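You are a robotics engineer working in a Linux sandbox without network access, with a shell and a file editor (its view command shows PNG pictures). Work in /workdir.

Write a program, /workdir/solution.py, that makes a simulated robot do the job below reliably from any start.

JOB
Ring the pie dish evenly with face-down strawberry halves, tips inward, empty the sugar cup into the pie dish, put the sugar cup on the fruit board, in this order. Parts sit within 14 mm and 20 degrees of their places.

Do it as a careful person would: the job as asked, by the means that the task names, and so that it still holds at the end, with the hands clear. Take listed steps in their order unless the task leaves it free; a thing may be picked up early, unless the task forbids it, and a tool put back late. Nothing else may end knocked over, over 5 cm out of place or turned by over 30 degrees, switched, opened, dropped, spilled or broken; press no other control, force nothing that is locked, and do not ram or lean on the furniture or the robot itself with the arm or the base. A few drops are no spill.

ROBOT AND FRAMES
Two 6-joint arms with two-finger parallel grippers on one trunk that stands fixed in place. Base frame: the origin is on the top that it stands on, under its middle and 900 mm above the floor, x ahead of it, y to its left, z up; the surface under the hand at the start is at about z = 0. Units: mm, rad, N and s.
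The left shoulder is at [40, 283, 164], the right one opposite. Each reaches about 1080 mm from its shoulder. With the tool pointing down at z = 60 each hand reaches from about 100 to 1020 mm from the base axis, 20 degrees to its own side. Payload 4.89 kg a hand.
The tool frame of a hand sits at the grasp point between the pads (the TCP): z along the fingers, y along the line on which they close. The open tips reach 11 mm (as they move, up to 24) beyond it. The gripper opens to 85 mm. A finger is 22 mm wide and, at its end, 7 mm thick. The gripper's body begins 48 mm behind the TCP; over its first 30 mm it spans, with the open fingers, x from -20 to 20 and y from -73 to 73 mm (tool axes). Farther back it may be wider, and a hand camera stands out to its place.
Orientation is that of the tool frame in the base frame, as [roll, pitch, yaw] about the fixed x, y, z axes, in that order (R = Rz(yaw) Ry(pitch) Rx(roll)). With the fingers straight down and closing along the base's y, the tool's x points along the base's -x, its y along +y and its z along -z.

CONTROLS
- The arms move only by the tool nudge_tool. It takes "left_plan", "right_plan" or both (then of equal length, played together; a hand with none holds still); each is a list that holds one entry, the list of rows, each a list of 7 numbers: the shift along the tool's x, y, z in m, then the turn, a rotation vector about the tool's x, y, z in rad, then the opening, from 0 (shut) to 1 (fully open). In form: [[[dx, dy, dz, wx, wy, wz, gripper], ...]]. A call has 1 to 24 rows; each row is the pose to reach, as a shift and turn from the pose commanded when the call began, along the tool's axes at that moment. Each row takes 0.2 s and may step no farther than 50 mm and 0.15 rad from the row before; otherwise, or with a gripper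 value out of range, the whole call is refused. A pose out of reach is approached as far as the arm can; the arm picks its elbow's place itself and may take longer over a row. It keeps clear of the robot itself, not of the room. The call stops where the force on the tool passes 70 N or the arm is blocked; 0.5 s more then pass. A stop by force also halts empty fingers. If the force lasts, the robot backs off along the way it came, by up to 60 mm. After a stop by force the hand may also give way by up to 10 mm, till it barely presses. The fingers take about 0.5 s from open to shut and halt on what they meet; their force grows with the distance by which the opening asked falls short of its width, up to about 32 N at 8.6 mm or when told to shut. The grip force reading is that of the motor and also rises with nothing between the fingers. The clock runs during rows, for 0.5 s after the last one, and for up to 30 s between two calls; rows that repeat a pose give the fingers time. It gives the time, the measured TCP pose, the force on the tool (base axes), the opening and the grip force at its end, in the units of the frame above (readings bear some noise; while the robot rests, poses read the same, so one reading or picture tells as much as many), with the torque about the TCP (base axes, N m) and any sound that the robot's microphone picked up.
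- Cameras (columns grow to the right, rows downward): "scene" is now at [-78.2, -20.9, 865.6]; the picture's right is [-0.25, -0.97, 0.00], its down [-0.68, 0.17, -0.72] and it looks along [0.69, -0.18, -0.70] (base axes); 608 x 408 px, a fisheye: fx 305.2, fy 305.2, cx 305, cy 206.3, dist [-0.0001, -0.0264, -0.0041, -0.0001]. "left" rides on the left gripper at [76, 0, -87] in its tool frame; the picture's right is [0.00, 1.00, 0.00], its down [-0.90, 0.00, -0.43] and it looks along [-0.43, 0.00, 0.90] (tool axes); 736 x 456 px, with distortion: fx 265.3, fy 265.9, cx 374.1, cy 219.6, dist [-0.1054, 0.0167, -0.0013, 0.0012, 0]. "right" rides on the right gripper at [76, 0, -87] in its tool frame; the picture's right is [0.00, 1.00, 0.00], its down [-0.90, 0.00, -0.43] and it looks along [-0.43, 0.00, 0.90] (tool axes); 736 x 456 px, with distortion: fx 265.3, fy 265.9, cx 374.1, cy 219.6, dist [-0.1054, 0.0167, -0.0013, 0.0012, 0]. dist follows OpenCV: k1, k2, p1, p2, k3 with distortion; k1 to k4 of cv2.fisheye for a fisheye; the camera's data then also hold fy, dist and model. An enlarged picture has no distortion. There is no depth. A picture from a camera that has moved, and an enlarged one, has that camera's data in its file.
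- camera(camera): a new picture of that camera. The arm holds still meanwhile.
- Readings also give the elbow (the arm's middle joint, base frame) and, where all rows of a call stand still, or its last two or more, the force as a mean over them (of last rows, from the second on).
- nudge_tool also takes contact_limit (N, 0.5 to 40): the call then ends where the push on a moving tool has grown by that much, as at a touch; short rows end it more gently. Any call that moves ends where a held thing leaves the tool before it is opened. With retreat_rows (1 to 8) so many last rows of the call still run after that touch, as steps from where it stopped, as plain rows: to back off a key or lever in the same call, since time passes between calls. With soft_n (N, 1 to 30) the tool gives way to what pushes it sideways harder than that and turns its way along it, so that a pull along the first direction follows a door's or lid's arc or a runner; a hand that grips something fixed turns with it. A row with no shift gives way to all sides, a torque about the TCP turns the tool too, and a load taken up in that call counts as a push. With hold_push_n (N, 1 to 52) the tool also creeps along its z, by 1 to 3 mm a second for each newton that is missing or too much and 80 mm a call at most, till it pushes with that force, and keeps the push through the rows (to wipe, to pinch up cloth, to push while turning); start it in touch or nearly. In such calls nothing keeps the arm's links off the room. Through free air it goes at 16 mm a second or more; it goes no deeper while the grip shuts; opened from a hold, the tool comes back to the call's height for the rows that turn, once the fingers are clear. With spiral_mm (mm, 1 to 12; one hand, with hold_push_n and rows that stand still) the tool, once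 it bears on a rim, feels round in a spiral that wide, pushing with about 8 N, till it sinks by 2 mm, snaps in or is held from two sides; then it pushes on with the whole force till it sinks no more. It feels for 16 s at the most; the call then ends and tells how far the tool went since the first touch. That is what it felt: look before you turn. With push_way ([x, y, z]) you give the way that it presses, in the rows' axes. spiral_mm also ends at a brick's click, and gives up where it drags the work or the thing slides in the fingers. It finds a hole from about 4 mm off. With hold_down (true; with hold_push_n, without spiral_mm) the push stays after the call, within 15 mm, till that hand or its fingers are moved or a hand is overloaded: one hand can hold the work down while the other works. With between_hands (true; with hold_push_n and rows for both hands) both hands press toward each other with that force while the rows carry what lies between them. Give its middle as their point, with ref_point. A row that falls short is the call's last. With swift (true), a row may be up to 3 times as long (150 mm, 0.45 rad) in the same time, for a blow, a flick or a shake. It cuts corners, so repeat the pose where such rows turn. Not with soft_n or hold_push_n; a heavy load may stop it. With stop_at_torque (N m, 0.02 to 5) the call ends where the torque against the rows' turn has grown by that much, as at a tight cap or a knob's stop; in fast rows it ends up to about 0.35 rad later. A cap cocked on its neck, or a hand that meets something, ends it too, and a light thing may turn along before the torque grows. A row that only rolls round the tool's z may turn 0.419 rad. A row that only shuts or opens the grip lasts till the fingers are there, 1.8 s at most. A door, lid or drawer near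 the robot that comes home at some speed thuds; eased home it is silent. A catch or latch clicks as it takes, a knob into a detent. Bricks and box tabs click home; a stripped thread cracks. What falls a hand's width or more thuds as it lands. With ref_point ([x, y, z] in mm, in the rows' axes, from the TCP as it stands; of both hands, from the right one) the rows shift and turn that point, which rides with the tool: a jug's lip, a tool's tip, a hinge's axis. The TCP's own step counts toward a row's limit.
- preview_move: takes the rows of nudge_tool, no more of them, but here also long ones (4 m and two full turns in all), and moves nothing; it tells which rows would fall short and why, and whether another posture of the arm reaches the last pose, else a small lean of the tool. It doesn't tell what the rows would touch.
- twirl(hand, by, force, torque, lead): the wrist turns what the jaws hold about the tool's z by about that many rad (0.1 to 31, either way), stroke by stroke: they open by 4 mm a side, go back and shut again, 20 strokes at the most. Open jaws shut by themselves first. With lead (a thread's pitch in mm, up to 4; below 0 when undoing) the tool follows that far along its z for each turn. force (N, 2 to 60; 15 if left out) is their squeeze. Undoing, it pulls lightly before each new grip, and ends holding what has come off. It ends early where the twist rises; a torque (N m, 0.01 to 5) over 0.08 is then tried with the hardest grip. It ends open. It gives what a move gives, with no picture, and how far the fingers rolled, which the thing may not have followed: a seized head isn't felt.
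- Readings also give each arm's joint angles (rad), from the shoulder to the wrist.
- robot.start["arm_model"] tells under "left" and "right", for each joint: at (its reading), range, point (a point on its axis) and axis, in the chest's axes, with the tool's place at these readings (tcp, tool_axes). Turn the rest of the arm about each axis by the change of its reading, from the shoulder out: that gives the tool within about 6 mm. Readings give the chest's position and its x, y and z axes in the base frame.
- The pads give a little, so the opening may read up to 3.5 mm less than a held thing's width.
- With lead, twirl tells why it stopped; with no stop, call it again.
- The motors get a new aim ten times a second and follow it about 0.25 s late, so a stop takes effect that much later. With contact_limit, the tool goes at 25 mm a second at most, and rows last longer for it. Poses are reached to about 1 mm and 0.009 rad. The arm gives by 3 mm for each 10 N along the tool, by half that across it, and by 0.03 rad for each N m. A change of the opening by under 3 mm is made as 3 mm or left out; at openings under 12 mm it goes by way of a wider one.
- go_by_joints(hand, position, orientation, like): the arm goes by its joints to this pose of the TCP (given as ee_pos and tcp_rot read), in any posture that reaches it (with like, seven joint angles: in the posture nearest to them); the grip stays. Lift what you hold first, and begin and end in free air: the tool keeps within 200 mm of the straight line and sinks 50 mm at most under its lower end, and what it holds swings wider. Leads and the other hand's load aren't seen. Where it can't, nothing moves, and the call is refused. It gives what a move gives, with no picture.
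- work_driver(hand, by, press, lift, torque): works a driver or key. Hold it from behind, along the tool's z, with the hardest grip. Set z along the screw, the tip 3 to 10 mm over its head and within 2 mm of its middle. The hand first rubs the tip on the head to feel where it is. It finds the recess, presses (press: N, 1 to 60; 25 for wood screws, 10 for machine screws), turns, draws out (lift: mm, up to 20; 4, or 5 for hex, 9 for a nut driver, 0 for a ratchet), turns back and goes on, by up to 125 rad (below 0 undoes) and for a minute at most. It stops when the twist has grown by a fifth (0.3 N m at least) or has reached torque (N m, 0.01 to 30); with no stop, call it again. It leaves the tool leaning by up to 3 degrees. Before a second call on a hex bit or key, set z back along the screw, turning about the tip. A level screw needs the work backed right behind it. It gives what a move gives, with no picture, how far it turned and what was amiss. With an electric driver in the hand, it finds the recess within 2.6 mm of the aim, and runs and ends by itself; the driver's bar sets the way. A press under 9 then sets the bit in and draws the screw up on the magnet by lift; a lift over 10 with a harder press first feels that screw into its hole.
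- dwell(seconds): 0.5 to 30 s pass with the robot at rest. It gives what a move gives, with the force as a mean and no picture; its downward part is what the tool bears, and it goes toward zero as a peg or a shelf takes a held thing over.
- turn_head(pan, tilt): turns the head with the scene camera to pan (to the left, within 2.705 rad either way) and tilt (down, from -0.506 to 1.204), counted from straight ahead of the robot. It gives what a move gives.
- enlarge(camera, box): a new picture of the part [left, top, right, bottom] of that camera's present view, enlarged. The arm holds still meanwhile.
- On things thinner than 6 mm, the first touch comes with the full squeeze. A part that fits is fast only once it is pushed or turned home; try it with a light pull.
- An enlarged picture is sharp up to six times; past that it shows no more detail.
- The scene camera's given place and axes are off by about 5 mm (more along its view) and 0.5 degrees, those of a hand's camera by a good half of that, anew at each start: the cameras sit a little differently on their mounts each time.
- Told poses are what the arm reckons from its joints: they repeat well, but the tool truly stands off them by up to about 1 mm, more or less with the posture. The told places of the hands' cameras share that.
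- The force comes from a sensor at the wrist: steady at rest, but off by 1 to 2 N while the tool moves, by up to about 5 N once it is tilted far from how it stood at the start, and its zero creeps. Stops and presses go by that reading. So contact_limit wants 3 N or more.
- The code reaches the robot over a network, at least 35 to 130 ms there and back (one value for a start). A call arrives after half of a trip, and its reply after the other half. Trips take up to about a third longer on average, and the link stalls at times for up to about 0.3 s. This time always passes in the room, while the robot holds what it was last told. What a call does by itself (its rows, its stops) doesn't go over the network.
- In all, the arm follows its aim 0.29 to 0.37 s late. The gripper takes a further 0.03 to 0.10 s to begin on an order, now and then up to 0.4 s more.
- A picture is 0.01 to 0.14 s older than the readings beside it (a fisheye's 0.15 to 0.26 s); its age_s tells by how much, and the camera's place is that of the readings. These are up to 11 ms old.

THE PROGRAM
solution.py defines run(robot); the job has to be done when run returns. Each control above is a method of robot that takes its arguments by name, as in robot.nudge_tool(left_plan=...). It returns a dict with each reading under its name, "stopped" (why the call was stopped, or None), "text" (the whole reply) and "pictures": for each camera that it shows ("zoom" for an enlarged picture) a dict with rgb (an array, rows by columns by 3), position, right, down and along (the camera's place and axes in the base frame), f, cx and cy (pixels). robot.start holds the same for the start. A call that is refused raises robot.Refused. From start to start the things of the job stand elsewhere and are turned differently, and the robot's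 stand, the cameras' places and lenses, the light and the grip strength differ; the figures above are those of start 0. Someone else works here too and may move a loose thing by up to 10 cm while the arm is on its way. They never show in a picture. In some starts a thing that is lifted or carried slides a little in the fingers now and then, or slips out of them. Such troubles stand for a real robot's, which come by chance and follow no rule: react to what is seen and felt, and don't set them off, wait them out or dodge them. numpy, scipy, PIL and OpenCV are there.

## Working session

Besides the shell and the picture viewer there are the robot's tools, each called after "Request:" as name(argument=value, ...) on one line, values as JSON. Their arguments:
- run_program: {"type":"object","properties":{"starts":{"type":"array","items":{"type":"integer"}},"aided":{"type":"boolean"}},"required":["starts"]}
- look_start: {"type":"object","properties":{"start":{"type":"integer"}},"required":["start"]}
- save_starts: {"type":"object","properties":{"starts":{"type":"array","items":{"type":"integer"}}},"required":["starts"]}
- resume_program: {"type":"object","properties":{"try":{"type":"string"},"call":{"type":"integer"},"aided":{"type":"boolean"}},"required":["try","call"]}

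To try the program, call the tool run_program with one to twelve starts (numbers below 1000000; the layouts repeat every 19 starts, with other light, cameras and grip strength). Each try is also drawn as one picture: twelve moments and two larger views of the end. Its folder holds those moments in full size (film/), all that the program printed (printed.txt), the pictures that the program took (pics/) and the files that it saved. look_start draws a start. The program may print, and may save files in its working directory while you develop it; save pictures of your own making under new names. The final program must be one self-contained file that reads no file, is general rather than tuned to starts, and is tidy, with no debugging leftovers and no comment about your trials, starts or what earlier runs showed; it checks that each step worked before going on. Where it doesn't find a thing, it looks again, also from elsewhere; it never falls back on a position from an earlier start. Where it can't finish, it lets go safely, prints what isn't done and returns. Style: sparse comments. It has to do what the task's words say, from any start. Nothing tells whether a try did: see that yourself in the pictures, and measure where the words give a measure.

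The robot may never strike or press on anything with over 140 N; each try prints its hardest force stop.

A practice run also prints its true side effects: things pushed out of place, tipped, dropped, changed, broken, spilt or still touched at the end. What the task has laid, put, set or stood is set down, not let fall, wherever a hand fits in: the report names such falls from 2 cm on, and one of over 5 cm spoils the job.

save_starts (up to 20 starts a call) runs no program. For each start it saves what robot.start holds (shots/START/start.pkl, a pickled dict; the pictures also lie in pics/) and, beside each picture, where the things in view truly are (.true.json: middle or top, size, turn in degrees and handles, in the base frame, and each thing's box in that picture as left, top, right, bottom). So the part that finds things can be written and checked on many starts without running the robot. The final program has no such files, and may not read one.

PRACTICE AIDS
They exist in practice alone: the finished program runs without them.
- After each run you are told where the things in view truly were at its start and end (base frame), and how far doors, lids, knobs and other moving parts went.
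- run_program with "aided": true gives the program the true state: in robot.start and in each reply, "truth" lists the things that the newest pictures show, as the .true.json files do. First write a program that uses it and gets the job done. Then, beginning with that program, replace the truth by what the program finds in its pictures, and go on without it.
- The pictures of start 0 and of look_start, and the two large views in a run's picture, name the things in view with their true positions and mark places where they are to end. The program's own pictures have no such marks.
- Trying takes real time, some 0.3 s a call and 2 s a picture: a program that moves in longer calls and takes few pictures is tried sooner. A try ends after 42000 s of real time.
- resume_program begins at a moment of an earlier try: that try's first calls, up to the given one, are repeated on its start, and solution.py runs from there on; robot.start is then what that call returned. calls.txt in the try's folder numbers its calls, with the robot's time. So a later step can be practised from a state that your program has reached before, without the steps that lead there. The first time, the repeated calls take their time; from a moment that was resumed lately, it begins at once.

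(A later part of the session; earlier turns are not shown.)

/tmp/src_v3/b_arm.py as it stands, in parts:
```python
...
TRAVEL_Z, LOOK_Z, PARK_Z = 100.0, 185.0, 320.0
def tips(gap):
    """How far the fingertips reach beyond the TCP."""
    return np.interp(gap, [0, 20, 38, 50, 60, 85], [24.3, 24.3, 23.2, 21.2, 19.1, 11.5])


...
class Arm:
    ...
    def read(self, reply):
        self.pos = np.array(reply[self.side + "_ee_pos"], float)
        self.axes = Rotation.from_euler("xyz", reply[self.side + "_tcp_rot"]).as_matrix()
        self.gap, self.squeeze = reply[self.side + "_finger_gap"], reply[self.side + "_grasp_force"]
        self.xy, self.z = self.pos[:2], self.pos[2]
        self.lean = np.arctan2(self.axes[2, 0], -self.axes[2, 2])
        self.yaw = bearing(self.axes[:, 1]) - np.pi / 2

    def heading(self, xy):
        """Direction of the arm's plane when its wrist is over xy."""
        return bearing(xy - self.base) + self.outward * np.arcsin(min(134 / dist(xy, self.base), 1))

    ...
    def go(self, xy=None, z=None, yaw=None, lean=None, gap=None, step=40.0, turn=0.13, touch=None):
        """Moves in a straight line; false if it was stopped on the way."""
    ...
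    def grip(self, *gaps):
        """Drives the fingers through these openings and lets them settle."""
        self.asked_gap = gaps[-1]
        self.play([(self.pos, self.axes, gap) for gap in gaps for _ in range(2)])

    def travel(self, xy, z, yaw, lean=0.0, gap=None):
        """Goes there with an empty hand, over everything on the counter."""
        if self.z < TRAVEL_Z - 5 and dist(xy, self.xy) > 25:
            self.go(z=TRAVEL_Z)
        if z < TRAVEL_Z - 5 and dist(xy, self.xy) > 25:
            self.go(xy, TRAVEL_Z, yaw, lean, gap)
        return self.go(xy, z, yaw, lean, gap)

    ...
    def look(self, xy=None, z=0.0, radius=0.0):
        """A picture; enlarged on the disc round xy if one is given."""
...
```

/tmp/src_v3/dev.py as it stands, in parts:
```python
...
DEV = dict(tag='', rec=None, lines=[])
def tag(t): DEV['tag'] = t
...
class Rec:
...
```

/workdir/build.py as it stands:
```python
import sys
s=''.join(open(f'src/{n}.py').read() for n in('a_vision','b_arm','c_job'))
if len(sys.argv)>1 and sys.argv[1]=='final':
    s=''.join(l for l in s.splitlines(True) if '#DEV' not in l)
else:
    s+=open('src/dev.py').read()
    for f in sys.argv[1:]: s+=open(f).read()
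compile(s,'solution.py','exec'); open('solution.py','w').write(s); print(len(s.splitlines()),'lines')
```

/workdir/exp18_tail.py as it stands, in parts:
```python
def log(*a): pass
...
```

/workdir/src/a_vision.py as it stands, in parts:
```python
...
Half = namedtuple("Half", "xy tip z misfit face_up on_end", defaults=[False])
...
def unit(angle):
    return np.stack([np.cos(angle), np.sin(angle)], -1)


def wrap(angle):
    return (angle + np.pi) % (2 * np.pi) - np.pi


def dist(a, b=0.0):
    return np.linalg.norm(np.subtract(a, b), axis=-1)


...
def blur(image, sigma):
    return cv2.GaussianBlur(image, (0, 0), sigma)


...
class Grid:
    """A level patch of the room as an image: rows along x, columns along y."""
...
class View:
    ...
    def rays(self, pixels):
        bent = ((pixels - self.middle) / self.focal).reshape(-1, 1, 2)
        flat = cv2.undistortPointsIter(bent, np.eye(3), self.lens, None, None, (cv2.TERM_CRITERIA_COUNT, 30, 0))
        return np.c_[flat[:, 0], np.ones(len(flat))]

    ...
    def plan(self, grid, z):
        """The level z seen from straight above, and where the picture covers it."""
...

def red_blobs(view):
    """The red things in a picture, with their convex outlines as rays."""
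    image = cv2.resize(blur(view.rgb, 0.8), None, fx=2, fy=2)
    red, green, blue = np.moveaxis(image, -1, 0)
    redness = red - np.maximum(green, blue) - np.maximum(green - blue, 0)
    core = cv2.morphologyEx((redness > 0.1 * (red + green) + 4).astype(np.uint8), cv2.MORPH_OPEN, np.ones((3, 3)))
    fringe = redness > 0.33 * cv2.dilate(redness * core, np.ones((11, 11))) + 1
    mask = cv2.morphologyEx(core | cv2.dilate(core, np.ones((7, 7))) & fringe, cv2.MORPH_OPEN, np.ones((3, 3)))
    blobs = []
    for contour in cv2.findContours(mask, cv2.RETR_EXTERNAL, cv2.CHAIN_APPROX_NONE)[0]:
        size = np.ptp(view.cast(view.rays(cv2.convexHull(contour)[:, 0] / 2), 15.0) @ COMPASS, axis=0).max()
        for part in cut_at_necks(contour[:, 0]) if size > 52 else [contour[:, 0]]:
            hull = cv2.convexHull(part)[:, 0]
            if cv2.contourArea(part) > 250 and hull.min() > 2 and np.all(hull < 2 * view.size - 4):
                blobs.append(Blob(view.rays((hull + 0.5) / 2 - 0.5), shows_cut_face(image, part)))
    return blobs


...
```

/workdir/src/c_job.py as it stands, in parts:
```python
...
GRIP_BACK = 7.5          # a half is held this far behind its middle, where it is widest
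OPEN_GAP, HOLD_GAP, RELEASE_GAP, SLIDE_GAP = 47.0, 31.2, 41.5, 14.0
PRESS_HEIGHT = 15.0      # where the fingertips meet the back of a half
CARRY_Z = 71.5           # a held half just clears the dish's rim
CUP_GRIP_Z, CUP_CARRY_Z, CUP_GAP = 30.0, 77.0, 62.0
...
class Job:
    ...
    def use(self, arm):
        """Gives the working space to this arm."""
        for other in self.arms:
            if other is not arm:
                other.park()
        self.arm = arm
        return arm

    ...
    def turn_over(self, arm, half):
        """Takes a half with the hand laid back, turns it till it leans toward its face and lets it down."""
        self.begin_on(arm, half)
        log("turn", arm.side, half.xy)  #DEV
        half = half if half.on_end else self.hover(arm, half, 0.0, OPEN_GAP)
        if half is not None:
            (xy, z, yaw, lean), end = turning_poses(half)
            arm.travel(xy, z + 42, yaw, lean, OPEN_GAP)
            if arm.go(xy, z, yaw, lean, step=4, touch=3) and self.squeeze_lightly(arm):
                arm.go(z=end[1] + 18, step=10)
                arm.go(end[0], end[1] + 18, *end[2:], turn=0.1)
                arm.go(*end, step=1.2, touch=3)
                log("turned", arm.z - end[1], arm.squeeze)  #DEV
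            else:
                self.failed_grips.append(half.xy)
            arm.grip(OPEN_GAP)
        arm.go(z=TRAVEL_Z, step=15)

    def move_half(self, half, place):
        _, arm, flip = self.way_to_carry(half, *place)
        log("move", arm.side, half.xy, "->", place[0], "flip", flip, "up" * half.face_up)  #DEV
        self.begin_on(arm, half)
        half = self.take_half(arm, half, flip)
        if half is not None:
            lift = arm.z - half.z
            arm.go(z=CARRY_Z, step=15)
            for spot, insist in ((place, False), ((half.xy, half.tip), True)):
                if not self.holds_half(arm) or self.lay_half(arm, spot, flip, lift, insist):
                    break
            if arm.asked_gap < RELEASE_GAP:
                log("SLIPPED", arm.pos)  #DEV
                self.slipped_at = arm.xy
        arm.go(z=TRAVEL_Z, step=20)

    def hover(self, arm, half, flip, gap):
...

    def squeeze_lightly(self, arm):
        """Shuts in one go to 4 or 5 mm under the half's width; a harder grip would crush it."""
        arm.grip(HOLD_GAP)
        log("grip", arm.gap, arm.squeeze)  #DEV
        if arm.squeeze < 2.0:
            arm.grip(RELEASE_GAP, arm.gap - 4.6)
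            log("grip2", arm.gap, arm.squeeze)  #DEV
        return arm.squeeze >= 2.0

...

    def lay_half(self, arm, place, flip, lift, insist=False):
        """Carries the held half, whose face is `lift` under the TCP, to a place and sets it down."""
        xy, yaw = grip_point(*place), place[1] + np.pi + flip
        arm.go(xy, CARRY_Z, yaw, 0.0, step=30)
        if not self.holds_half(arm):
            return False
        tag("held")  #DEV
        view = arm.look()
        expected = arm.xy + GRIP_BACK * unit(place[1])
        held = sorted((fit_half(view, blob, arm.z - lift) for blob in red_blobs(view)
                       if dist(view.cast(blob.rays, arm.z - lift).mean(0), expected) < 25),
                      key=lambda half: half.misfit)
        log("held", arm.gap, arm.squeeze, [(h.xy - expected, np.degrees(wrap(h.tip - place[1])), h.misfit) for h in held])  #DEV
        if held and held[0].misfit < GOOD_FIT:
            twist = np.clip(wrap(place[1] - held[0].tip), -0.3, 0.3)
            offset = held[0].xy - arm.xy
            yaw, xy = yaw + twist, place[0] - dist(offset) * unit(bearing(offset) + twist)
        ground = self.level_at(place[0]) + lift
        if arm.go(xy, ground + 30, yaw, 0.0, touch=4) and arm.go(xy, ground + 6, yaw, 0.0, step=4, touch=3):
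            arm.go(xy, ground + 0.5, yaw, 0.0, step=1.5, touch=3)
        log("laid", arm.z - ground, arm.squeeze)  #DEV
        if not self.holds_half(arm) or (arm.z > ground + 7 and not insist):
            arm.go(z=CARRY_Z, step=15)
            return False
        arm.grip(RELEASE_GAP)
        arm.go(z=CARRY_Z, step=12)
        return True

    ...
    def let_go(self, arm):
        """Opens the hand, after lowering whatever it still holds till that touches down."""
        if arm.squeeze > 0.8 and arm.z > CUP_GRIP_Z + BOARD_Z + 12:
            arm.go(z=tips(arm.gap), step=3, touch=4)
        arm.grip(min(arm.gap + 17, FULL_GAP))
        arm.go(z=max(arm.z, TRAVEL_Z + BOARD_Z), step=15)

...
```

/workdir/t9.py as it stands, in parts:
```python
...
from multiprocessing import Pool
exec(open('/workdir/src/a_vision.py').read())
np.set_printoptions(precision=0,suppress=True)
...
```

```bash
cd /workdir && cp -r src /tmp/src_v4 && python3 - <<'EOF'
import re
p='src/a_vision.py'; s=open(p).read()
old='''def red_blobs(view):
    """The red things in a picture, with their convex outlines as rays."""
    image = cv2.resize(blur(view.rgb, 0.8), None, fx=2, fy=2)
    red, green, blue = np.moveaxis(image, -1, 0)
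    redness = red - np.maximum(green, blue) - np.maximum(green - blue, 0)
    core = cv2.morphologyEx((redness > 0.1 * (red + green) + 4).astype(np.uint8), cv2.MORPH_OPEN, np.ones((3, 3)))
'''
new='''def fruit_colour(image):
    """How red each pixel is, and whether that is red enough for a strawberry."""
    red, green, blue = np.moveaxis(image, -1, 0)
    redness = red - np.maximum(green, blue) - np.maximum(green - blue, 0)
    return redness, redness > 0.1 * (red + green) + 4


def red_blobs(view):
    """The red things in a picture, with their convex outlines as rays."""
    image = cv2.resize(blur(view.rgb, 0.8), None, fx=2, fy=2)
    redness, fruity = fruit_colour(image)
    core = cv2.morphologyEx(fruity.astype(np.uint8), cv2.MORPH_OPEN, np.ones((3, 3)))
'''
assert old in s; open(p,'w').write(s.replace(old,new))
p='src/c_job.py'; s=open(p).read()
i=s.index('    def squeeze_lightly'); k=s.index('    def lay_half')
s=s[:i]+'''    def squeeze_lightly(self, arm, half):
        """Shuts a little farther each time, till the pads just bear; a millimetre more would bruise the half."""
        gap, felt = RIM_GAP if half.face_up or half.on_end else FLANK_GAP, False
        tries = []  #DEV
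        for attempt in range(24):
            arm.grip(*[RELEASE_GAP] * (attempt > 0), gap)
            tries.append(f"{gap:.2f}/{arm.squeeze}")  #DEV
            if arm.squeeze >= (0.9 if attempt < 12 else 0.6):
                log("grip", arm.gap, arm.squeeze, "n", len(tries), *tries[-8:])  #DEV
                return True
            felt = felt or arm.squeeze > 0.35
            gap -= 0.03 if felt else 0.15
        log("NOGRIP", *tries)  #DEV
        return False

    def holds_half(self, arm):
        """By the grip force or, where that is too faint to tell, by the red beside both fingertips."""
        if arm.squeeze > 0.55:
            return True
        tag("holds")  #DEV
        view = arm.look()
        flanks = [view.plan(Grid(arm.xy + side * unit(arm.yaw + np.pi / 2), 2.5, 0.5), arm.z - tips(arm.gap) + 4)[0]
                  for side in (-12, 12)]
        log("holds?", arm.squeeze, [float(fruit_colour(flank)[1].mean()) for flank in flanks])  #DEV
        return all(fruit_colour(flank)[1].mean() > 0.5 for flank in flanks)

'''+s[k:]
s=s.replace('self.squeeze_lightly(arm)','self.squeeze_lightly(arm, half)')
s=s.replace('OPEN_GAP, HOLD_GAP, RELEASE_GAP, SLIDE_GAP = 47.0, 31.2, 41.5, 14.0\n','OPEN_GAP, RELEASE_GAP, SLIDE_GAP = 47.0, 41.5, 14.0\nFLANK_GAP, RIM_GAP = 35.35, 37.0   # the pads first touch a face-down half, and one that lies otherwise\n')
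s=s.replace('''                self.slipped_at = arm.xy
        arm.go(z=TRAVEL_Z, step=20)''','''                self.slipped_at = arm.xy
                arm.grip(RELEASE_GAP)
        arm.go(z=TRAVEL_Z, step=20)''')
s=s.replace('if arm.squeeze > 0.8 and arm.z > CUP_GRIP_Z','if arm.squeeze > 0.35 and arm.z > CUP_GRIP_Z')
open(p,'w').write(s)
EOF
cat > exp19_tail.py <<'EOF'

def run(robot):
    robot=Rec(robot); job=Job(robot); arms=job.arms
    T=[t for t in robot.start['truth'] if t['name']=='strawberry half']
    mid=np.mean([t['centre'][:2] for t in T],0)
    arm=min(arms,key=lambda a:dist(a.base,mid)); job.use(arm)
    rng=np.random.default_rng(int(abs(mid[0]*7))+SEED)
    for t in T:
        xy=np.array(t['centre'][:2],float); tip=np.radians(t['yaw']+90)
        yaw=min((tip,tip+np.pi),key=lambda y:abs(wrap(y-arm.heading(xy))))
        p=xy-7.5*unit(tip)
        arm.travel(p,70,yaw,gap=47)
        for k in range(N):
            y=yaw+rng.uniform(-.04,.04); q=p+rng.uniform(-1,1)*unit(tip)+rng.uniform(-1,1)*unit(tip+np.pi/2)
            ground=12+tips(47)
            if not arm.go(q,ground+4+rng.uniform(-.5,.5),y,0.0,gap=47,step=5,touch=3): break
            arm.go(q,ground-4,y,0.0,step=1.5,touch=3)
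            z=arm.z-tips(47)+tips(34)+0.7
            arm.go(q,z,y,0.0)
            if not job.squeeze_lightly(arm,Half(xy,tip,12,0,False)): break
            ok=arm.go(q,CARRY_Z,y,0.0,step=15); f=[arm.squeeze]
            if not job.holds_half(arm): log('NOT LIFTED'); continue
            ok=arm.go(q+[-30,-100*arm.outward],CARRY_Z,y+rng.choice([-1,1])*1.0,0.0,step=30); f+=[arm.squeeze]
            ok=ok and arm.go(q,CARRY_Z,y,0.0,step=30); f+=[arm.squeeze]
            log('carried',f)
            if k==0: arm.squeeze=0
            if not job.holds_half(arm): log('LOST'); break
            arm.go(q,z+0.5,y,0.0,step=10); arm.grip(47)
            p=q-((q-p)@unit(tip))*unit(tip)
        arm.grip(47); arm.go(z=70)
N=5; SEED=0
EOF
python3 build.py exp19_tail.py
```

```text
1358 lines
```

Request:
run_program(starts=[117,108,101,7,18,3], aided=true)

```text
start 117: the program ran to its end; ended at 590 s after 402 calls; force stops 0; side effects: none; picture: runs/041_start117/film.png
truly, at the start (base frame, mm): pie dish middle [691.0, -140.0, 20.0], turned -119.0 degrees; strawberry half middle [594.0, 267.0, 21.0], turned -64.0 degrees; strawberry half middle [591.0, 205.0, 21.0], turned 87.0 degrees; strawberry half middle [614.0, 146.0, 21.0], turned -87.0 degrees; strawberry half middle [623.0, 81.0, 21.0], turned -106.0 degrees; strawberry half middle [665.0, 248.0, 21.0], turned 127.0 degrees; strawberry half middle [688.0, 186.0, 21.0], turned -96.0 degrees; strawberry half middle [685.0, 123.0, 21.0], turned 126.0 degrees; sugar cup middle [676.0, -336.0, 17.0], turned -175.0 degrees; fruit board middle [642.0, 180.0, 6.0], turned -81.0 degrees; strawberry slice middle [385.0, -98.0, 70.0], turned -155.0 degrees; strawberry slice middle [383.0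, -123.0, 54.0], turned -47.0 degrees; strawberry slice middle [394.0, -84.0, 60.0], turned 86.0 degrees; strawberry slice middle [372.0, -105.0, 60.0], turned 126.0 degrees; strawberry slice middle [366.0, -128.0, 55.0], turned -32.0 degrees; strawberry top middle [459.0, 181.0, 21.0], turned -116.0 degrees
truly, at the end (base frame, mm): pie dish middle [691.0, -140.0, 20.0], turned -119.0 degrees; strawberry half middle [593.0, 268.0, 21.0], turned -62.0 degrees; strawberry half middle [589.0, 204.0, 21.0], turned 88.0 degrees; strawberry half middle [616.0, 145.0, 21.0], turned -87.0 degrees; strawberry half middle [622.0, 79.0, 21.0], turned -104.0 degrees; strawberry half middle [664.0, 245.0, 21.0], turned 128.0 degrees; strawberry half middle [687.0, 183.0, 21.0], turned -95.0 degrees; strawberry half middle [685.0, 122.0, 21.0], turned 127.0 degrees; sugar cup middle [676.0, -336.0, 17.0], turned -175.0 degrees; fruit board middle [642.0, 180.0, 6.0], turned -81.0 degrees; strawberry top middle [484.0, 181.0, 13.0], turned -98.0 degrees; strawberry top middle [459.0, 181.0, 21.0], turned -116.0 degrees; strawberry top middle [473.0, 237.0, 10.0], turned -101.0 degrees; strawberry top middle [446.0, 209.0, 10.0], turned -96.0 degrees; strawberry top middle [421.0, 179.0, 11.0], turned -111.0 degrees; clamshell lid middle [415.0, 196.0, 13.0], turned to 180.0 degrees (shut 0.0, open 180.0)
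truly, parts that move: kitchen scale tare button slides from 0 (shut) to 2 (open) mm: -0 at the start, -0 to -0 on the way, -0 at the end; clamshell lid turns from 0 (shut) to 180 (open) degrees: 180 at the start, 180 to 180 on the way, 180 at the end

start 108: the program ran to its end; ended at 528 s after 369 calls; force stops 0; side effects: none; picture: runs/041_start108/film.png
truly, at the start (base frame, mm): pie dish middle [667.0, -147.0, 20.0], turned 4.0 degrees; strawberry half middle [706.0, 141.0, 21.0], turned 106.0 degrees; strawberry half middle [720.0, 201.0, 21.0], turned -103.0 degrees; strawberry half middle [708.0, 263.0, 21.0], turned 82.0 degrees; strawberry half middle [710.0, 330.0, 21.0], turned 63.0 degrees; strawberry half middle [639.0, 173.0, 21.0], turned -63.0 degrees; strawberry half middle [628.0, 238.0, 21.0], turned 74.0 degrees; strawberry half middle [642.0, 299.0, 21.0], turned -65.0 degrees; sugar cup middle [607.0, -356.0, 17.0], turned 125.0 degrees; fruit board middle [674.0, 235.0, 6.0], turned 89.0 degrees; strawberry slice middle [385.0, -148.0, 70.0], turned -155.0 degrees; strawberry slice middle [394.0, -134.0, 60.0], turned 86.0 degrees; strawberry slice middle [387.0, -131.0, 55.0], turned 4.0 degrees; strawberry slice middle [372.0, -155.0, 60.0], turned 126.0 degrees; strawberry slice middle [393.0, -156.0, 48.0], turned -38.0 degrees; strawberry slice middle [383.0, -173.0, 54.0], turned -47.0 degrees
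truly, at the end (base frame, mm): pie dish middle [667.0, -147.0, 20.0], turned 4.0 degrees; strawberry half middle [706.0, 142.0, 21.0], turned 106.0 degrees; strawberry half middle [719.0, 202.0, 21.0], turned -102.0 degrees; strawberry half middle [708.0, 262.0, 21.0], turned 84.0 degrees; strawberry half middle [709.0, 329.0, 21.0], turned 65.0 degrees; strawberry half middle [639.0, 172.0, 21.0], turned -63.0 degrees; strawberry half middle [632.0, 239.0, 21.0], turned 71.0 degrees; strawberry half middle [569.0, 261.0, 14.0], turned 15.0 degrees; sugar cup middle [607.0, -356.0, 17.0], turned 125.0 degrees; fruit board middle [674.0, 235.0, 6.0], turned 89.0 degrees; strawberry middle [447.0, 256.0, 15.0], turned 76.0 degrees; strawberry middle [442.0, 303.0, 14.0], turned -71.0 degrees; strawberry top middle [473.0, 188.0, 10.0], turned -101.0 degrees; strawberry top middle [484.0, 131.0, 13.0], turned -98.0 degrees; strawberry top middle [446.0, 160.0, 10.0], turned -96.0 degrees; strawberry middle [404.0, 250.0, 15.0], turned -106.0 degrees
truly, parts that move: clamshell lid turns from 0 (shut) to 180 (open) degrees: 180 at the start, 180 to 180 on the way, 180 at the end; scraps tub handle turns from -138 (shut) to 138 (open) degrees: -138 at the start, -138 to -138 on the way, -138 at the end; scraps tub lid turns from 0 (shut) to 108 (open) degrees: -0 at the start, -0 to -0 on the way, -0 at the end

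start 101: the program ran to its end; ended at 540 s after 358 calls; force stops 0; side effects: none; picture: runs/041_start101/film.png
truly, at the start (base frame, mm): pie dish middle [658.0, -254.0, 20.0], turned -74.0 degrees; strawberry half middle [687.0, -55.0, 21.0], turned 108.0 degrees; strawberry half middle [700.0, 5.0, 21.0], turned -102.0 degrees; strawberry half middle [686.0, 67.0, 21.0], turned 84.0 degrees; strawberry half middle [686.0, 134.0, 21.0], turned 65.0 degrees; strawberry half middle [620.0, -26.0, 21.0], turned -62.0 degrees; strawberry half middle [606.0, 39.0, 21.0], turned 76.0 degrees; strawberry half middle [619.0, 101.0, 21.0], turned -63.0 degrees; sugar cup middle [634.0, -477.0, 17.0], turned -141.0 degrees; fruit board middle [653.0, 38.0, 6.0], turned 90.0 degrees; strawberry top middle [459.0, 131.0, 21.0], turned -116.0 degrees; strawberry top middle [484.0, 131.0, 13.0], turned -98.0 degrees; strawberry top middle [473.0, 187.0, 10.0], turned -101.0 degrees; strawberry top middle [446.0, 159.0, 10.0], turned -96.0 degrees; strawberry top middle [421.0, 129.0, 11.0], turned -111.0 degrees; clamshell lid middle [415.0, 146.0, 13.0], turned to 180.0 degrees (shut 0.0, open 180.0)
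truly, at the end (base frame, mm): pie dish middle [658.0, -254.0, 20.0], turned -74.0 degrees; strawberry half middle [686.0, -54.0, 21.0], turned 108.0 degrees; strawberry half middle [699.0, 9.0, 21.0], turned -101.0 degrees; strawberry half middle [684.0, 66.0, 21.0], turned 85.0 degrees; strawberry half middle [686.0, 136.0, 21.0], turned 66.0 degrees; strawberry half middle [604.0, -60.0, 21.0], turned -62.0 degrees; strawberry half middle [606.0, 39.0, 21.0], turned 76.0 degrees; strawberry half middle [618.0, 101.0, 21.0], turned -63.0 degrees; sugar cup middle [634.0, -477.0, 17.0], turned -141.0 degrees; fruit board middle [653.0, 38.0, 6.0], turned 90.0 degrees; strawberry top middle [484.0, 131.0, 13.0], turned -98.0 degrees; strawberry top middle [459.0, 131.0, 21.0], turned -116.0 degrees; strawberry top middle [473.0, 187.0, 10.0], turned -101.0 degrees; strawberry top middle [446.0, 159.0, 10.0], turned -96.0 degrees; strawberry top middle [421.0, 129.0, 11.0], turned -111.0 degrees; clamshell lid middle [415.0, 146.0, 13.0], turned to 180.0 degrees (shut 0.0, open 180.0)
truly, parts that move: clamshell lid turns from 0 (shut) to 180 (open) degrees: 180 at the start, 180 to 180 on the way, 180 at the end

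start 7: the program ran to its end; ended at 650 s after 405 calls; force stops 0; side effects: none; picture: runs/041_start7/film.png
truly, at the start (base frame, mm): pie dish middle [645.0, -116.0, 20.0], turned 24.0 degrees; strawberry half middle [631.0, 168.0, 21.0], turned 98.0 degrees; strawberry half middle [653.0, 226.0, 21.0], turned -111.0 degrees; strawberry half middle [650.0, 289.0, 21.0], turned 75.0 degrees; strawberry half middle [660.0, 354.0, 21.0], turned 56.0 degrees; strawberry half middle [569.0, 208.0, 21.0], turned -71.0 degrees; strawberry half middle [567.0, 274.0, 21.0], turned 66.0 degrees; strawberry half middle [589.0, 333.0, 21.0], turned -72.0 degrees; sugar cup middle [555.0, -313.0, 17.0], turned -112.0 degrees; fruit board middle [612.0, 265.0, 6.0], turned 81.0 degrees; strawberry top middle [409.0, 281.0, 21.0], turned -116.0 degrees; strawberry top middle [434.0, 281.0, 13.0], turned -98.0 degrees; strawberry slice middle [335.0, 2.0, 70.0], turned -155.0 degrees; strawberry slice middle [333.0, -23.0, 54.0], turned -47.0 degrees; strawberry slice middle [316.0, -28.0, 55.0], turned -32.0 degrees; strawberry slice middle [343.0, -6.0, 48.0], turned -38.0 degrees
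truly, at the end (base frame, mm): pie dish middle [645.0, -116.0, 20.0], turned 24.0 degrees; strawberry half middle [631.0, 168.0, 21.0], turned 99.0 degrees; strawberry half middle [652.0, 226.0, 21.0], turned -110.0 degrees; strawberry half middle [650.0, 291.0, 21.0], turned 77.0 degrees; strawberry half middle [662.0, 353.0, 21.0], turned 56.0 degrees; strawberry half middle [570.0, 207.0, 21.0], turned -69.0 degrees; strawberry half middle [565.0, 272.0, 21.0], turned 67.0 degrees; strawberry half middle [590.0, 333.0, 21.0], turned -70.0 degrees; sugar cup middle [555.0, -313.0, 17.0], turned -112.0 degrees; fruit board middle [612.0, 265.0, 6.0], turned 81.0 degrees; strawberry top middle [423.0, 337.0, 10.0], turned -101.0 degrees; strawberry top middle [409.0, 281.0, 21.0], turned -116.0 degrees; strawberry top middle [396.0, 309.0, 10.0], turned -96.0 degrees; strawberry middle [398.0, 406.0, 15.0], turned 76.0 degrees; strawberry top middle [371.0, 279.0, 11.0], turned -111.0 degrees; strawberry top middle [363.0, 330.0, 11.0], turned -90.0 degrees
truly, parts that move: kitchen scale tare button slides from 0 (shut) to 2 (open) mm: -0 at the start, -0 to -0 on the way, -0 at the end; clamshell lid turns from 0 (shut) to 180 (open) degrees: 180 at the start, 180 to 180 on the way, 180 at the end

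start 18: the program ran to its end; ended at 638 s after 424 calls; force stops 0; side effects: none; picture: runs/041_start18/film.png
truly, at the start (base frame, mm): pie dish middle [649.0, -102.0, 20.0], turned 85.0 degrees; strawberry half middle [681.0, 119.0, 21.0], turned 100.0 degrees; strawberry half middle [701.0, 177.0, 21.0], turned -109.0 degrees; strawberry half middle [696.0, 241.0, 21.0], turned 76.0 degrees; strawberry half middle [705.0, 306.0, 21.0], turned 57.0 degrees; strawberry half middle [618.0, 158.0, 21.0], turned -69.0 degrees; strawberry half middle [613.0, 224.0, 21.0], turned 68.0 degrees; strawberry half middle [634.0, 283.0, 21.0], turned -71.0 degrees; sugar cup middle [675.0, -351.0, 17.0], turned 83.0 degrees; fruit board middle [659.0, 216.0, 6.0], turned 83.0 degrees; strawberry top middle [459.0, 231.0, 21.0], turned -116.0 degrees; strawberry top middle [484.0, 231.0, 13.0], turned -98.0 degrees; strawberry top middle [473.0, 287.0, 10.0], turned -101.0 degrees; strawberry top middle [446.0, 259.0, 10.0], turned -96.0 degrees; strawberry top middle [421.0, 229.0, 11.0], turned -111.0 degrees; clamshell lid middle [415.0, 246.0, 13.0], turned to 180.0 degrees (shut 0.0, open 180.0)
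truly, at the end (base frame, mm): pie dish middle [649.0, -102.0, 20.0], turned 85.0 degrees; strawberry half middle [681.0, 120.0, 21.0], turned 100.0 degrees; strawberry half middle [700.0, 177.0, 21.0], turned -109.0 degrees; strawberry half middle [696.0, 241.0, 21.0], turned 77.0 degrees; strawberry half middle [704.0, 308.0, 21.0], turned 57.0 degrees; strawberry half middle [616.0, 158.0, 21.0], turned -68.0 degrees; strawberry half middle [611.0, 224.0, 21.0], turned 70.0 degrees; strawberry half middle [632.0, 284.0, 21.0], turned -69.0 degrees; sugar cup middle [675.0, -351.0, 17.0], turned 83.0 degrees; fruit board middle [659.0, 216.0, 6.0], turned 83.0 degrees; strawberry top middle [484.0, 231.0, 13.0], turned -98.0 degrees; strawberry top middle [473.0, 287.0, 10.0], turned -101.0 degrees; strawberry top middle [459.0, 231.0, 21.0], turned -116.0 degrees; strawberry top middle [446.0, 259.0, 10.0], turned -96.0 degrees; strawberry middle [448.0, 356.0, 15.0], turned 76.0 degrees; strawberry top middle [421.0, 229.0, 11.0], turned -111.0 degrees
truly, parts that move: clamshell lid turns from 0 (shut) to 180 (open) degrees: 180 at the start, 180 to 180 on the way, 180 at the end

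start 3: the program ran to its end; ended at 470 s after 310 calls; force stops 0; side effects: none; picture: runs/041_start3/film.png
truly, at the start (base frame, mm): pie dish middle [691.0, -140.0, 20.0], turned -119.0 degrees; strawberry half middle [594.0, 267.0, 21.0], turned -64.0 degrees; strawberry half middle [591.0, 206.0, 21.0], turned 87.0 degrees; strawberry half middle [614.0, 146.0, 21.0], turned -87.0 degrees; strawberry half middle [623.0, 81.0, 21.0], turned -106.0 degrees; strawberry half middle [665.0, 248.0, 21.0], turned 127.0 degrees; strawberry half middle [688.0, 186.0, 21.0], turned -96.0 degrees; strawberry half middle [685.0, 123.0, 21.0], turned 126.0 degrees; sugar cup middle [676.0, -336.0, 17.0], turned -175.0 degrees; fruit board middle [642.0, 181.0, 6.0], turned -81.0 degrees; strawberry top middle [484.0, 181.0, 13.0], turned -98.0 degrees; strawberry top middle [459.0, 181.0, 21.0], turned -116.0 degrees; strawberry top middle [473.0, 238.0, 10.0], turned -101.0 degrees; strawberry top middle [446.0, 210.0, 10.0], turned -96.0 degrees; strawberry top middle [421.0, 179.0, 11.0], turned -111.0 degrees; strawberry slice middle [385.0, -98.0, 70.0], turned -155.0 degrees
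truly, at the end (base frame, mm): pie dish middle [691.0, -140.0, 20.0], turned -119.0 degrees; strawberry half middle [622.0, 256.0, 21.0], turned -59.0 degrees; strawberry half middle [591.0, 206.0, 21.0], turned 87.0 degrees; strawberry half middle [615.0, 145.0, 21.0], turned -87.0 degrees; strawberry half middle [626.0, 80.0, 21.0], turned -104.0 degrees; strawberry half middle [664.0, 248.0, 21.0], turned 128.0 degrees; strawberry half middle [688.0, 187.0, 21.0], turned -95.0 degrees; strawberry half middle [685.0, 122.0, 21.0], turned 126.0 degrees; sugar cup middle [676.0, -336.0, 17.0], turned -175.0 degrees; fruit board middle [642.0, 181.0, 6.0], turned -81.0 degrees; strawberry top middle [484.0, 181.0, 13.0], turned -98.0 degrees; strawberry top middle [459.0, 181.0, 21.0], turned -116.0 degrees; strawberry top middle [473.0, 238.0, 10.0], turned -101.0 degrees; strawberry top middle [446.0, 210.0, 10.0], turned -96.0 degrees; strawberry top middle [421.0, 179.0, 11.0], turned -111.0 degrees; clamshell lid middle [415.0, 196.0, 13.0], turned to 180.0 degrees (shut 0.0, open 180.0)
truly, parts that move: clamshell lid turns from 0 (shut) to 180 (open) degrees: 180 at the start, 180 to 180 on the way, 180 at the end
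```

```bash
cd /workdir && for d in runs/041_start*; do echo "== $d"; grep " grip " $d/log.txt | awk '{printf "%s:%s ", $8, $NF}'; echo; grep -E "NOT|LOST|NOGRIP|holds|left the tool" $d/log.txt | cut -c1-100 | awk '{$1="";$2="";print}' | tr '\n' ';'; echo; done
```

```text
== runs/041_start101
3:35.05/1.1 1:35.35/1.1 3:35.29/1.0 5:35.23/1.7 1:35.35/1.0 3:35.29/1.4 1:35.35/1.1 4:35.26/0.9 3:35.29/1.4 3:35.29/1.9 1:35.35/1.1 2:35.20/1.0 1:35.35/0.9 2:35.32/1.1 2:35.32/0.9 1:35.35/1.0 1:35.35/1.2 2:35.32/1.2 6:35.20/1.0 1:35.35/0.9 2:35.20/1.2 2:35.32/1.2 1:35.35/1.1 1:35.35/1.1 3:35.29/0.9 8:35.14/1.4 1:35.35/1.0 2:35.20/2.0 1:35.35/1.4 5:35.23/1.0 
  p0 holds? 0 (1.0 1.0);  p1 holds? 0.4 (1.0 1.0);  p2 holds? 0 (0.967 0.992);  p3 holds? 0.3 (0.893 1.0);  p4 holds? 0.4 (0.917 1.0);  p5 holds? 0.1 (1.0 1.0);  p6 holds? 0 (1.0 1.0);  p7 holds? 0 (1.0 1.0);  p8 holds? 0.5 (1.0 1.0);  p9 holds? 0 (0.983 0.959);  p10 holds? 0.2 (1.0 1.0);  p11 holds? 0 (0.967 1.0);  p12 holds? 0 (0.967 1.0);  p13 holds? 0 (0 0);  p13 NOT LIFTED;
== runs/041_start108
2:35.32/0.9 2:35.20/1.6 1:35.35/1.5 1:35.35/0.9 2:35.20/1.8 1:35.35/1.4 3:35.29/2.3 1:35.35/1.1 3:35.29/1.1 3:35.29/1.6 1:35.35/1.1 2:35.20/1.8 1:35.35/1.4 3:35.29/1.6 2:35.32/0.9 2:35.32/2.4 3:35.29/1.3 1:35.35/1.3 1:35.35/1.0 3:35.29/1.6 8:35.14/1.1 1:35.35/1.3 1:35.35/1.3 2:35.32/1.6 1:35.35/1.2 3:35.29/1.1 2:35.20/1.0 2:35.20/1.7 1:35.35/1.0 1:35.35/1.3 2:35.32/2.0 3:35.29/1.8 1:35.35/1.0 
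  p0 holds? 0 (1.0 0.992);  p1 holds? 0 (1.0 1.0);  p2 holds? 0 (1.0 1.0);  p3 holds? 0.2 (1.0 1.0);  p4 holds? 0 (1.0 1.0);  p5 holds? 0.1 (0 0);  p5 NOT LIFTED;  p6 holds? 0 (1.0 1.0);  p7 holds? 0.4 (1.0 1.0);  p8 holds? 0 (1.0 1.0);  p9 holds? 0.5 (1.0 1.0);  p10 holds? 0 (0 0);  p10 NOT LIFTED;  p11 holds? 0.2 (1.0 1.0);  p12 holds? 0 (1.0 1.0);  p13 holds? 0 (0 0);  p13 LOST;
== runs/041_start117
1:35.35/1.4 1:35.35/1.0 3:35.29/0.9 1:35.35/1.3 5:35.23/0.9 1:35.35/1.3 2:35.32/1.0 2:35.32/1.0 1:35.35/1.0 5:35.23/1.1 4:35.14/1.6 1:35.35/0.9 2:35.32/0.9 7:35.17/1.8 1:35.35/1.1 4:35.26/1.0 1:35.35/1.4 1:35.35/0.9 3:35.29/1.4 1:35.35/1.1 3:35.29/0.9 1:35.35/1.1 3:35.29/1.6 1:35.35/1.0 1:35.35/1.1 1:35.35/0.9 3:35.17/1.1 1:35.35/1.4 1:35.35/0.9 2:35.20/1.0 1:35.35/1.3 1:35.35/1.0 1:35.35/0.9 2:35.32/1.3 4:35.14/1.0 
  p0 holds? 0 (1.0 1.0);  p1 holds? 0.2 (1.0 1.0);  p2 holds? 0.5 (1.0 1.0);  p3 holds? 0 (1.0 1.0);  p4 holds? 0.4 (1.0 1.0);  p5 holds? 0 (1.0 1.0);  p6 holds? 0.4 (1.0 1.0);  p7 holds? 0.5 (1.0 1.0);  p8 holds? 0 (1.0 1.0);  p9 holds? 0 (0 0);  p9 NOT LIFTED;  p10 holds? 0 (1.0 1.0);  p11 holds? 0.5 (1.0 1.0);  p12 holds? 0 (1.0 1.0);  p13 holds? 0 (1.0 1.0);  p14 holds? 0.5 (1.0 1.0);  p15 holds? 0.5 (1.0 1.0);  p16 holds? 0.3 (1.0 1.0);  p17 holds? 0.3 (1.0 1.0);
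== runs/041_start18
1:35.35/1.1 3:35.05/1.2 2:35.32/1.1 1:35.35/1.1 2:35.32/1.3 3:35.29/1.3 4:35.26/1.7 3:35.29/1.4 4:35.26/0.9 4:35.26/1.2 4:35.26/1.0 10:35.08/0.9 3:35.29/1.8 1:35.35/1.0 1:35.35/0.9 2:35.32/1.2 1:35.35/1.2 1:35.35/0.9 2:35.20/1.9 4:35.26/1.4 1:35.35/1.2 3:35.05/0.9 1:35.35/1.1 1:35.35/1.1 1:35.35/1.1 6:35.20/0.9 1:35.35/1.0 2:35.20/1.4 2:35.32/1.2 7:35.17/1.6 1:35.35/1.7 6:35.20/1.0 4:35.26/1.7 1:35.35/1.2 1:35.35/0.9 
  p0 holds? 0 (1.0 1.0);  p1 holds? 0.4 (1.0 1.0);  p2 holds? 0.4 (1.0 1.0);  p3 holds? 0 (1.0 1.0);  p4 holds? 0 (1.0 1.0);  p5 holds? 0.4 (1.0 1.0);  p6 holds? 0.5 (1.0 1.0);  p7 holds? 0 (1.0 1.0);  p8 holds? 0.4 (1.0 1.0);  p9 holds? 0 (1.0 0.95);  p10 holds? 0.5 (1.0 0.876);  p11 holds? 0.4 (1.0 0.86);  p12 holds? 0 (1.0 1.0);  p13 holds? 0 (1.0 1.0);  p14 holds? 0.5 (1.0 0.967);
== runs/041_start3
1:35.35/1.3 3:35.29/1.5 3:35.29/1.4 1:35.35/1.2 3:35.05/1.0 7:35.17/1.1 1:35.35/0.9 6:34.96/1.3 1:35.35/1.6 1:35.35/1.2 3:35.29/1.0 1:35.35/1.0 2:35.32/1.4 2:35.20/1.2 1:35.35/0.9 3:35.29/1.5 1:35.35/0.9 3:35.29/1.1 5:35.23/1.0 1:35.35/1.7 3:35.29/1.5 3:35.29/1.5 5:35.23/1.5 1:35.35/2.1 2:35.32/1.2 
  p0 holds? 0 (1.0 1.0);  p1 holds? 0.2 (1.0 1.0);  p2 holds? 0 (1.0 1.0);  p3 holds? 0.4 (1.0 1.0);  p4 holds? 0.5 (1.0 1.0);  p5 holds? 0 (1.0 1.0);  p6 holds? 0.5 (1.0 1.0);  p7 holds? 0 (1.0 1.0);  p8 holds? 0 (1.0 1.0);  p9 holds? 0.3 (1.0 1.0);
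== runs/041_start7
1:35.35/1.1 3:35.05/1.3 2:35.32/0.9 2:35.20/1.3 3:35.29/1.0 3:35.29/1.1 5:35.11/0.9 1:35.35/1.2 2:35.32/1.0 1:35.35/0.9 2:35.20/1.4 1:35.35/1.2 3:35.05/1.1 1:35.35/1.1 2:35.20/1.9 2:35.32/1.1 1:35.35/1.3 1:35.35/1.5 2:35.20/1.5 1:35.35/1.0 2:35.32/1.2 3:35.29/1.1 3:35.05/0.9 1:35.35/1.5 2:35.20/1.6 5:35.23/1.4 1:35.35/0.9 8:35.14/1.1 4:34.90/1.0 1:35.35/1.7 3:35.29/1.3 1:35.35/1.3 2:35.20/1.4 1:35.35/1.0 8:35.14/2.4 
  p0 holds? 0 (1.0 1.0);  p1 holds? 0 (1.0 1.0);  p2 holds? 0.4 (1.0 1.0);  p3 holds? 0.5 (1.0 1.0);  p4 holds? 0.3 (1.0 1.0);  p5 holds? 0 (1.0 1.0);  p6 holds? 0 (1.0 1.0);  p7 holds? 0.1 (0 0);  p7 NOT LIFTED;  p8 holds? 0 (1.0 0.851);  p9 holds? 0 (1.0 1.0);  p10 holds? 0.4 (1.0 1.0);  p11 holds? 0 (1.0 1.0);  p12 holds? 0 (0.00826 0);  p12 NOT LIFTED;  p13 holds? 0.2 (1.0 1.0);
```

```bash
cd /workdir && python3 - <<'EOF'
import glob,re,numpy as np
rows=[]
for d in sorted(glob.glob('runs/041_start*')):
    L=open(d+'/log.txt').read().split('\n'); cur=None
    for l in L:
        w=l.split()
        if ' grip ' in l: cur=dict(d=d[-8:],gap=float(w[4]),f=float(w[5]),asked=float(w[-1].split('/')[0]),c=None,t=w[0]); rows.append(cur)
        if 'carried' in l: cur['c']=[float(x) for x in re.findall(r'[\d.]+',l.split('carried')[1])]
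        if 'NOT LIFTED' in l or 'LOST' in l: print(cur,l[-12:])
C=np.array([r['c'] for r in rows if r['c']]); F=np.array([r['f'] for r in rows if r['c']]); A=np.array([r['asked'] for r in rows if r['c']]); G=np.array([r['gap'] for r in rows if r['c']])
print('within sd',np.sqrt(C.var(1,ddof=1).mean()),'between sd',C.mean(1).std(),'mean',C.mean(), 'corr',np.corrcoef(np.c_[F,C,A,G].T).round(2))
print(np.percentile(C.mean(1),[0,5,10,25,50,75,100]))
for g in np.unique(G): print(g,(G==g).sum(),C[G==g].mean().round(2))
EOF
grep -B2 -A3 -E "LOST" runs/041_start108/log.txt | cut -c1-150;  grep -n "stopped" runs/041_start3/log.txt | awk '{print $7}' | tr '\n' ' '
```

```text
{'d': 'start101', 'gap': 36.1, 'f': 1.0, 'asked': 35.23, 'c': None, 't': '535.9'} 3 NOT LIFTED
{'d': 'start108', 'gap': 36.0, 'f': 1.0, 'asked': 35.35, 'c': None, 't': '295.6'} 5 NOT LIFTED
{'d': 'start108', 'gap': 35.5, 'f': 1.0, 'asked': 35.35, 'c': None, 't': '460.6'} 0 NOT LIFTED
{'d': 'start108', 'gap': 35.5, 'f': 1.0, 'asked': 35.35, 'c': [1.2, 0.0, 0.0], 't': '520.1'} 367 p13 LOST
{'d': 'start117', 'gap': 35.5, 'f': 1.4, 'asked': 35.35, 'c': None, 't': '295.1'} 9 NOT LIFTED
{'d': '1_start7', 'gap': 35.7, 'f': 1.3, 'asked': 35.35, 'c': None, 't': '304.2'} 7 NOT LIFTED
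{'d': '1_start7', 'gap': 35.9, 'f': 1.3, 'asked': 35.35, 'c': None, 't': '584.1'} 2 NOT LIFTED
within sd 0.29964328168120924 between sd 0.3749458502490629 mean 1.0980392156862746 corr [[ 1.    0.39  0.46  0.39 -0.1  -0.25]
 [ 0.39  1.    0.61  0.53 -0.27 -0.34]
 [ 0.46  0.61  1.    0.53 -0.27 -0.34]
 [ 0.39  0.53  0.53  1.   -0.16 -0.36]
 [-0.1  -0.27 -0.27 -0.16  1.    0.48]
 [-0.25 -0.34 -0.34 -0.36  0.48  1.  ]]
[0.3        0.51       0.63333333 0.8        1.1        1.4
 2.13333333]
35.2 16 1.18
35.3 6 1.03
35.5 72 1.23
35.6 20 1.11
35.7 22 1.35
35.8 5 0.68
35.9 9 0.91
36.0 31 0.77
36.1 6 0.66
 525.8 c367 p12 TILTED (569.0 261.0 14.0) 20 15.0
 525.8 c367 p13 holds? 0 (0 0)
 525.8 c367 p13 LOST
264.4 206. 145.3 144.6 143.8 144.7 144.6 82.7 83.5 82.4 82.6 82.9 252.9 253.9 252.6 252.1 252.5 185.5 187.4 187.1 186.9 187.8 126.7 126. 126.7 127.1 127.8 
```

```bash
cd /workdir && python3 - <<'EOF'
p='src/c_job.py'; s=open(p).read()
i=s.index('    def squeeze_lightly'); k=s.index('    def holds_half')
s=s[:i]+'''    def squeeze_lightly(self, arm, half):
        """Centres the half, then shuts ever farther till the pads just bear; a millimetre more would bruise it."""
        gap, felt = RIM_GAP if half.face_up or half.on_end else FLANK_GAP, False
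        arm.grip(gap)
        tries = [f"{gap:.2f}/{arm.squeeze}"]  #DEV
        for attempt in range(24):
            gap -= 0.02 if felt else 0.12
            arm.grip(RELEASE_GAP, gap)
            tries.append(f"{gap:.2f}/{arm.squeeze}")  #DEV
            if arm.squeeze > max(1.15 - 0.04 * attempt, 0.6):
                log("grip", arm.gap, arm.squeeze, "n", len(tries), *tries[-10:])  #DEV
                return True
            felt = felt or arm.squeeze > 0.35
        log("NOGRIP", *tries)  #DEV
        return False

'''+s[k:]
open(p,'w').write(s)
EOF
sed -i 's/N=5; SEED=0/N=5; SEED=1/; s/if k==0: arm.squeeze=0/pass/' exp19_tail.py && python3 build.py exp19_tail.py
cat > gs.py <<'EOF'
import glob,re,sys,numpy as np
rows=[]
for d in sorted(glob.glob(f'runs/{sys.argv[1]}_start*')):
    L=open(d+'/log.txt').read().split('\n'); cur=None; n=0
    for l in L:
        w=l.split()
        if ' grip ' in l: cur=dict(d=d[9:],gap=float(w[4]),f=float(w[5]),n=int(w[7]),asked=float(w[-1].split('/')[0]),c=None,t=w[0]); rows.append(cur); n+=1
        if 'carried' in l: cur['c']=[float(x) for x in re.findall(r'[\d.]+',l.split('carried')[1])]
        if re.search('NOT LIFTED|LOST|NOGRIP|left the tool|SLIPPED',l): print(cur,l[16:110])
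    print(d,n)
print('grips',len(rows),'mean attempts',np.mean([r['n'] for r in rows]),'asked',np.percentile([r['asked'] for r in rows],[0,2,10,50,100]))
C=np.array([r['c'] for r in rows if r['c']])
if len(C): print(np.percentile(C.mean(1),[0,5,10,25,50,75,100]))
EOF
```

```text
1359 lines
```

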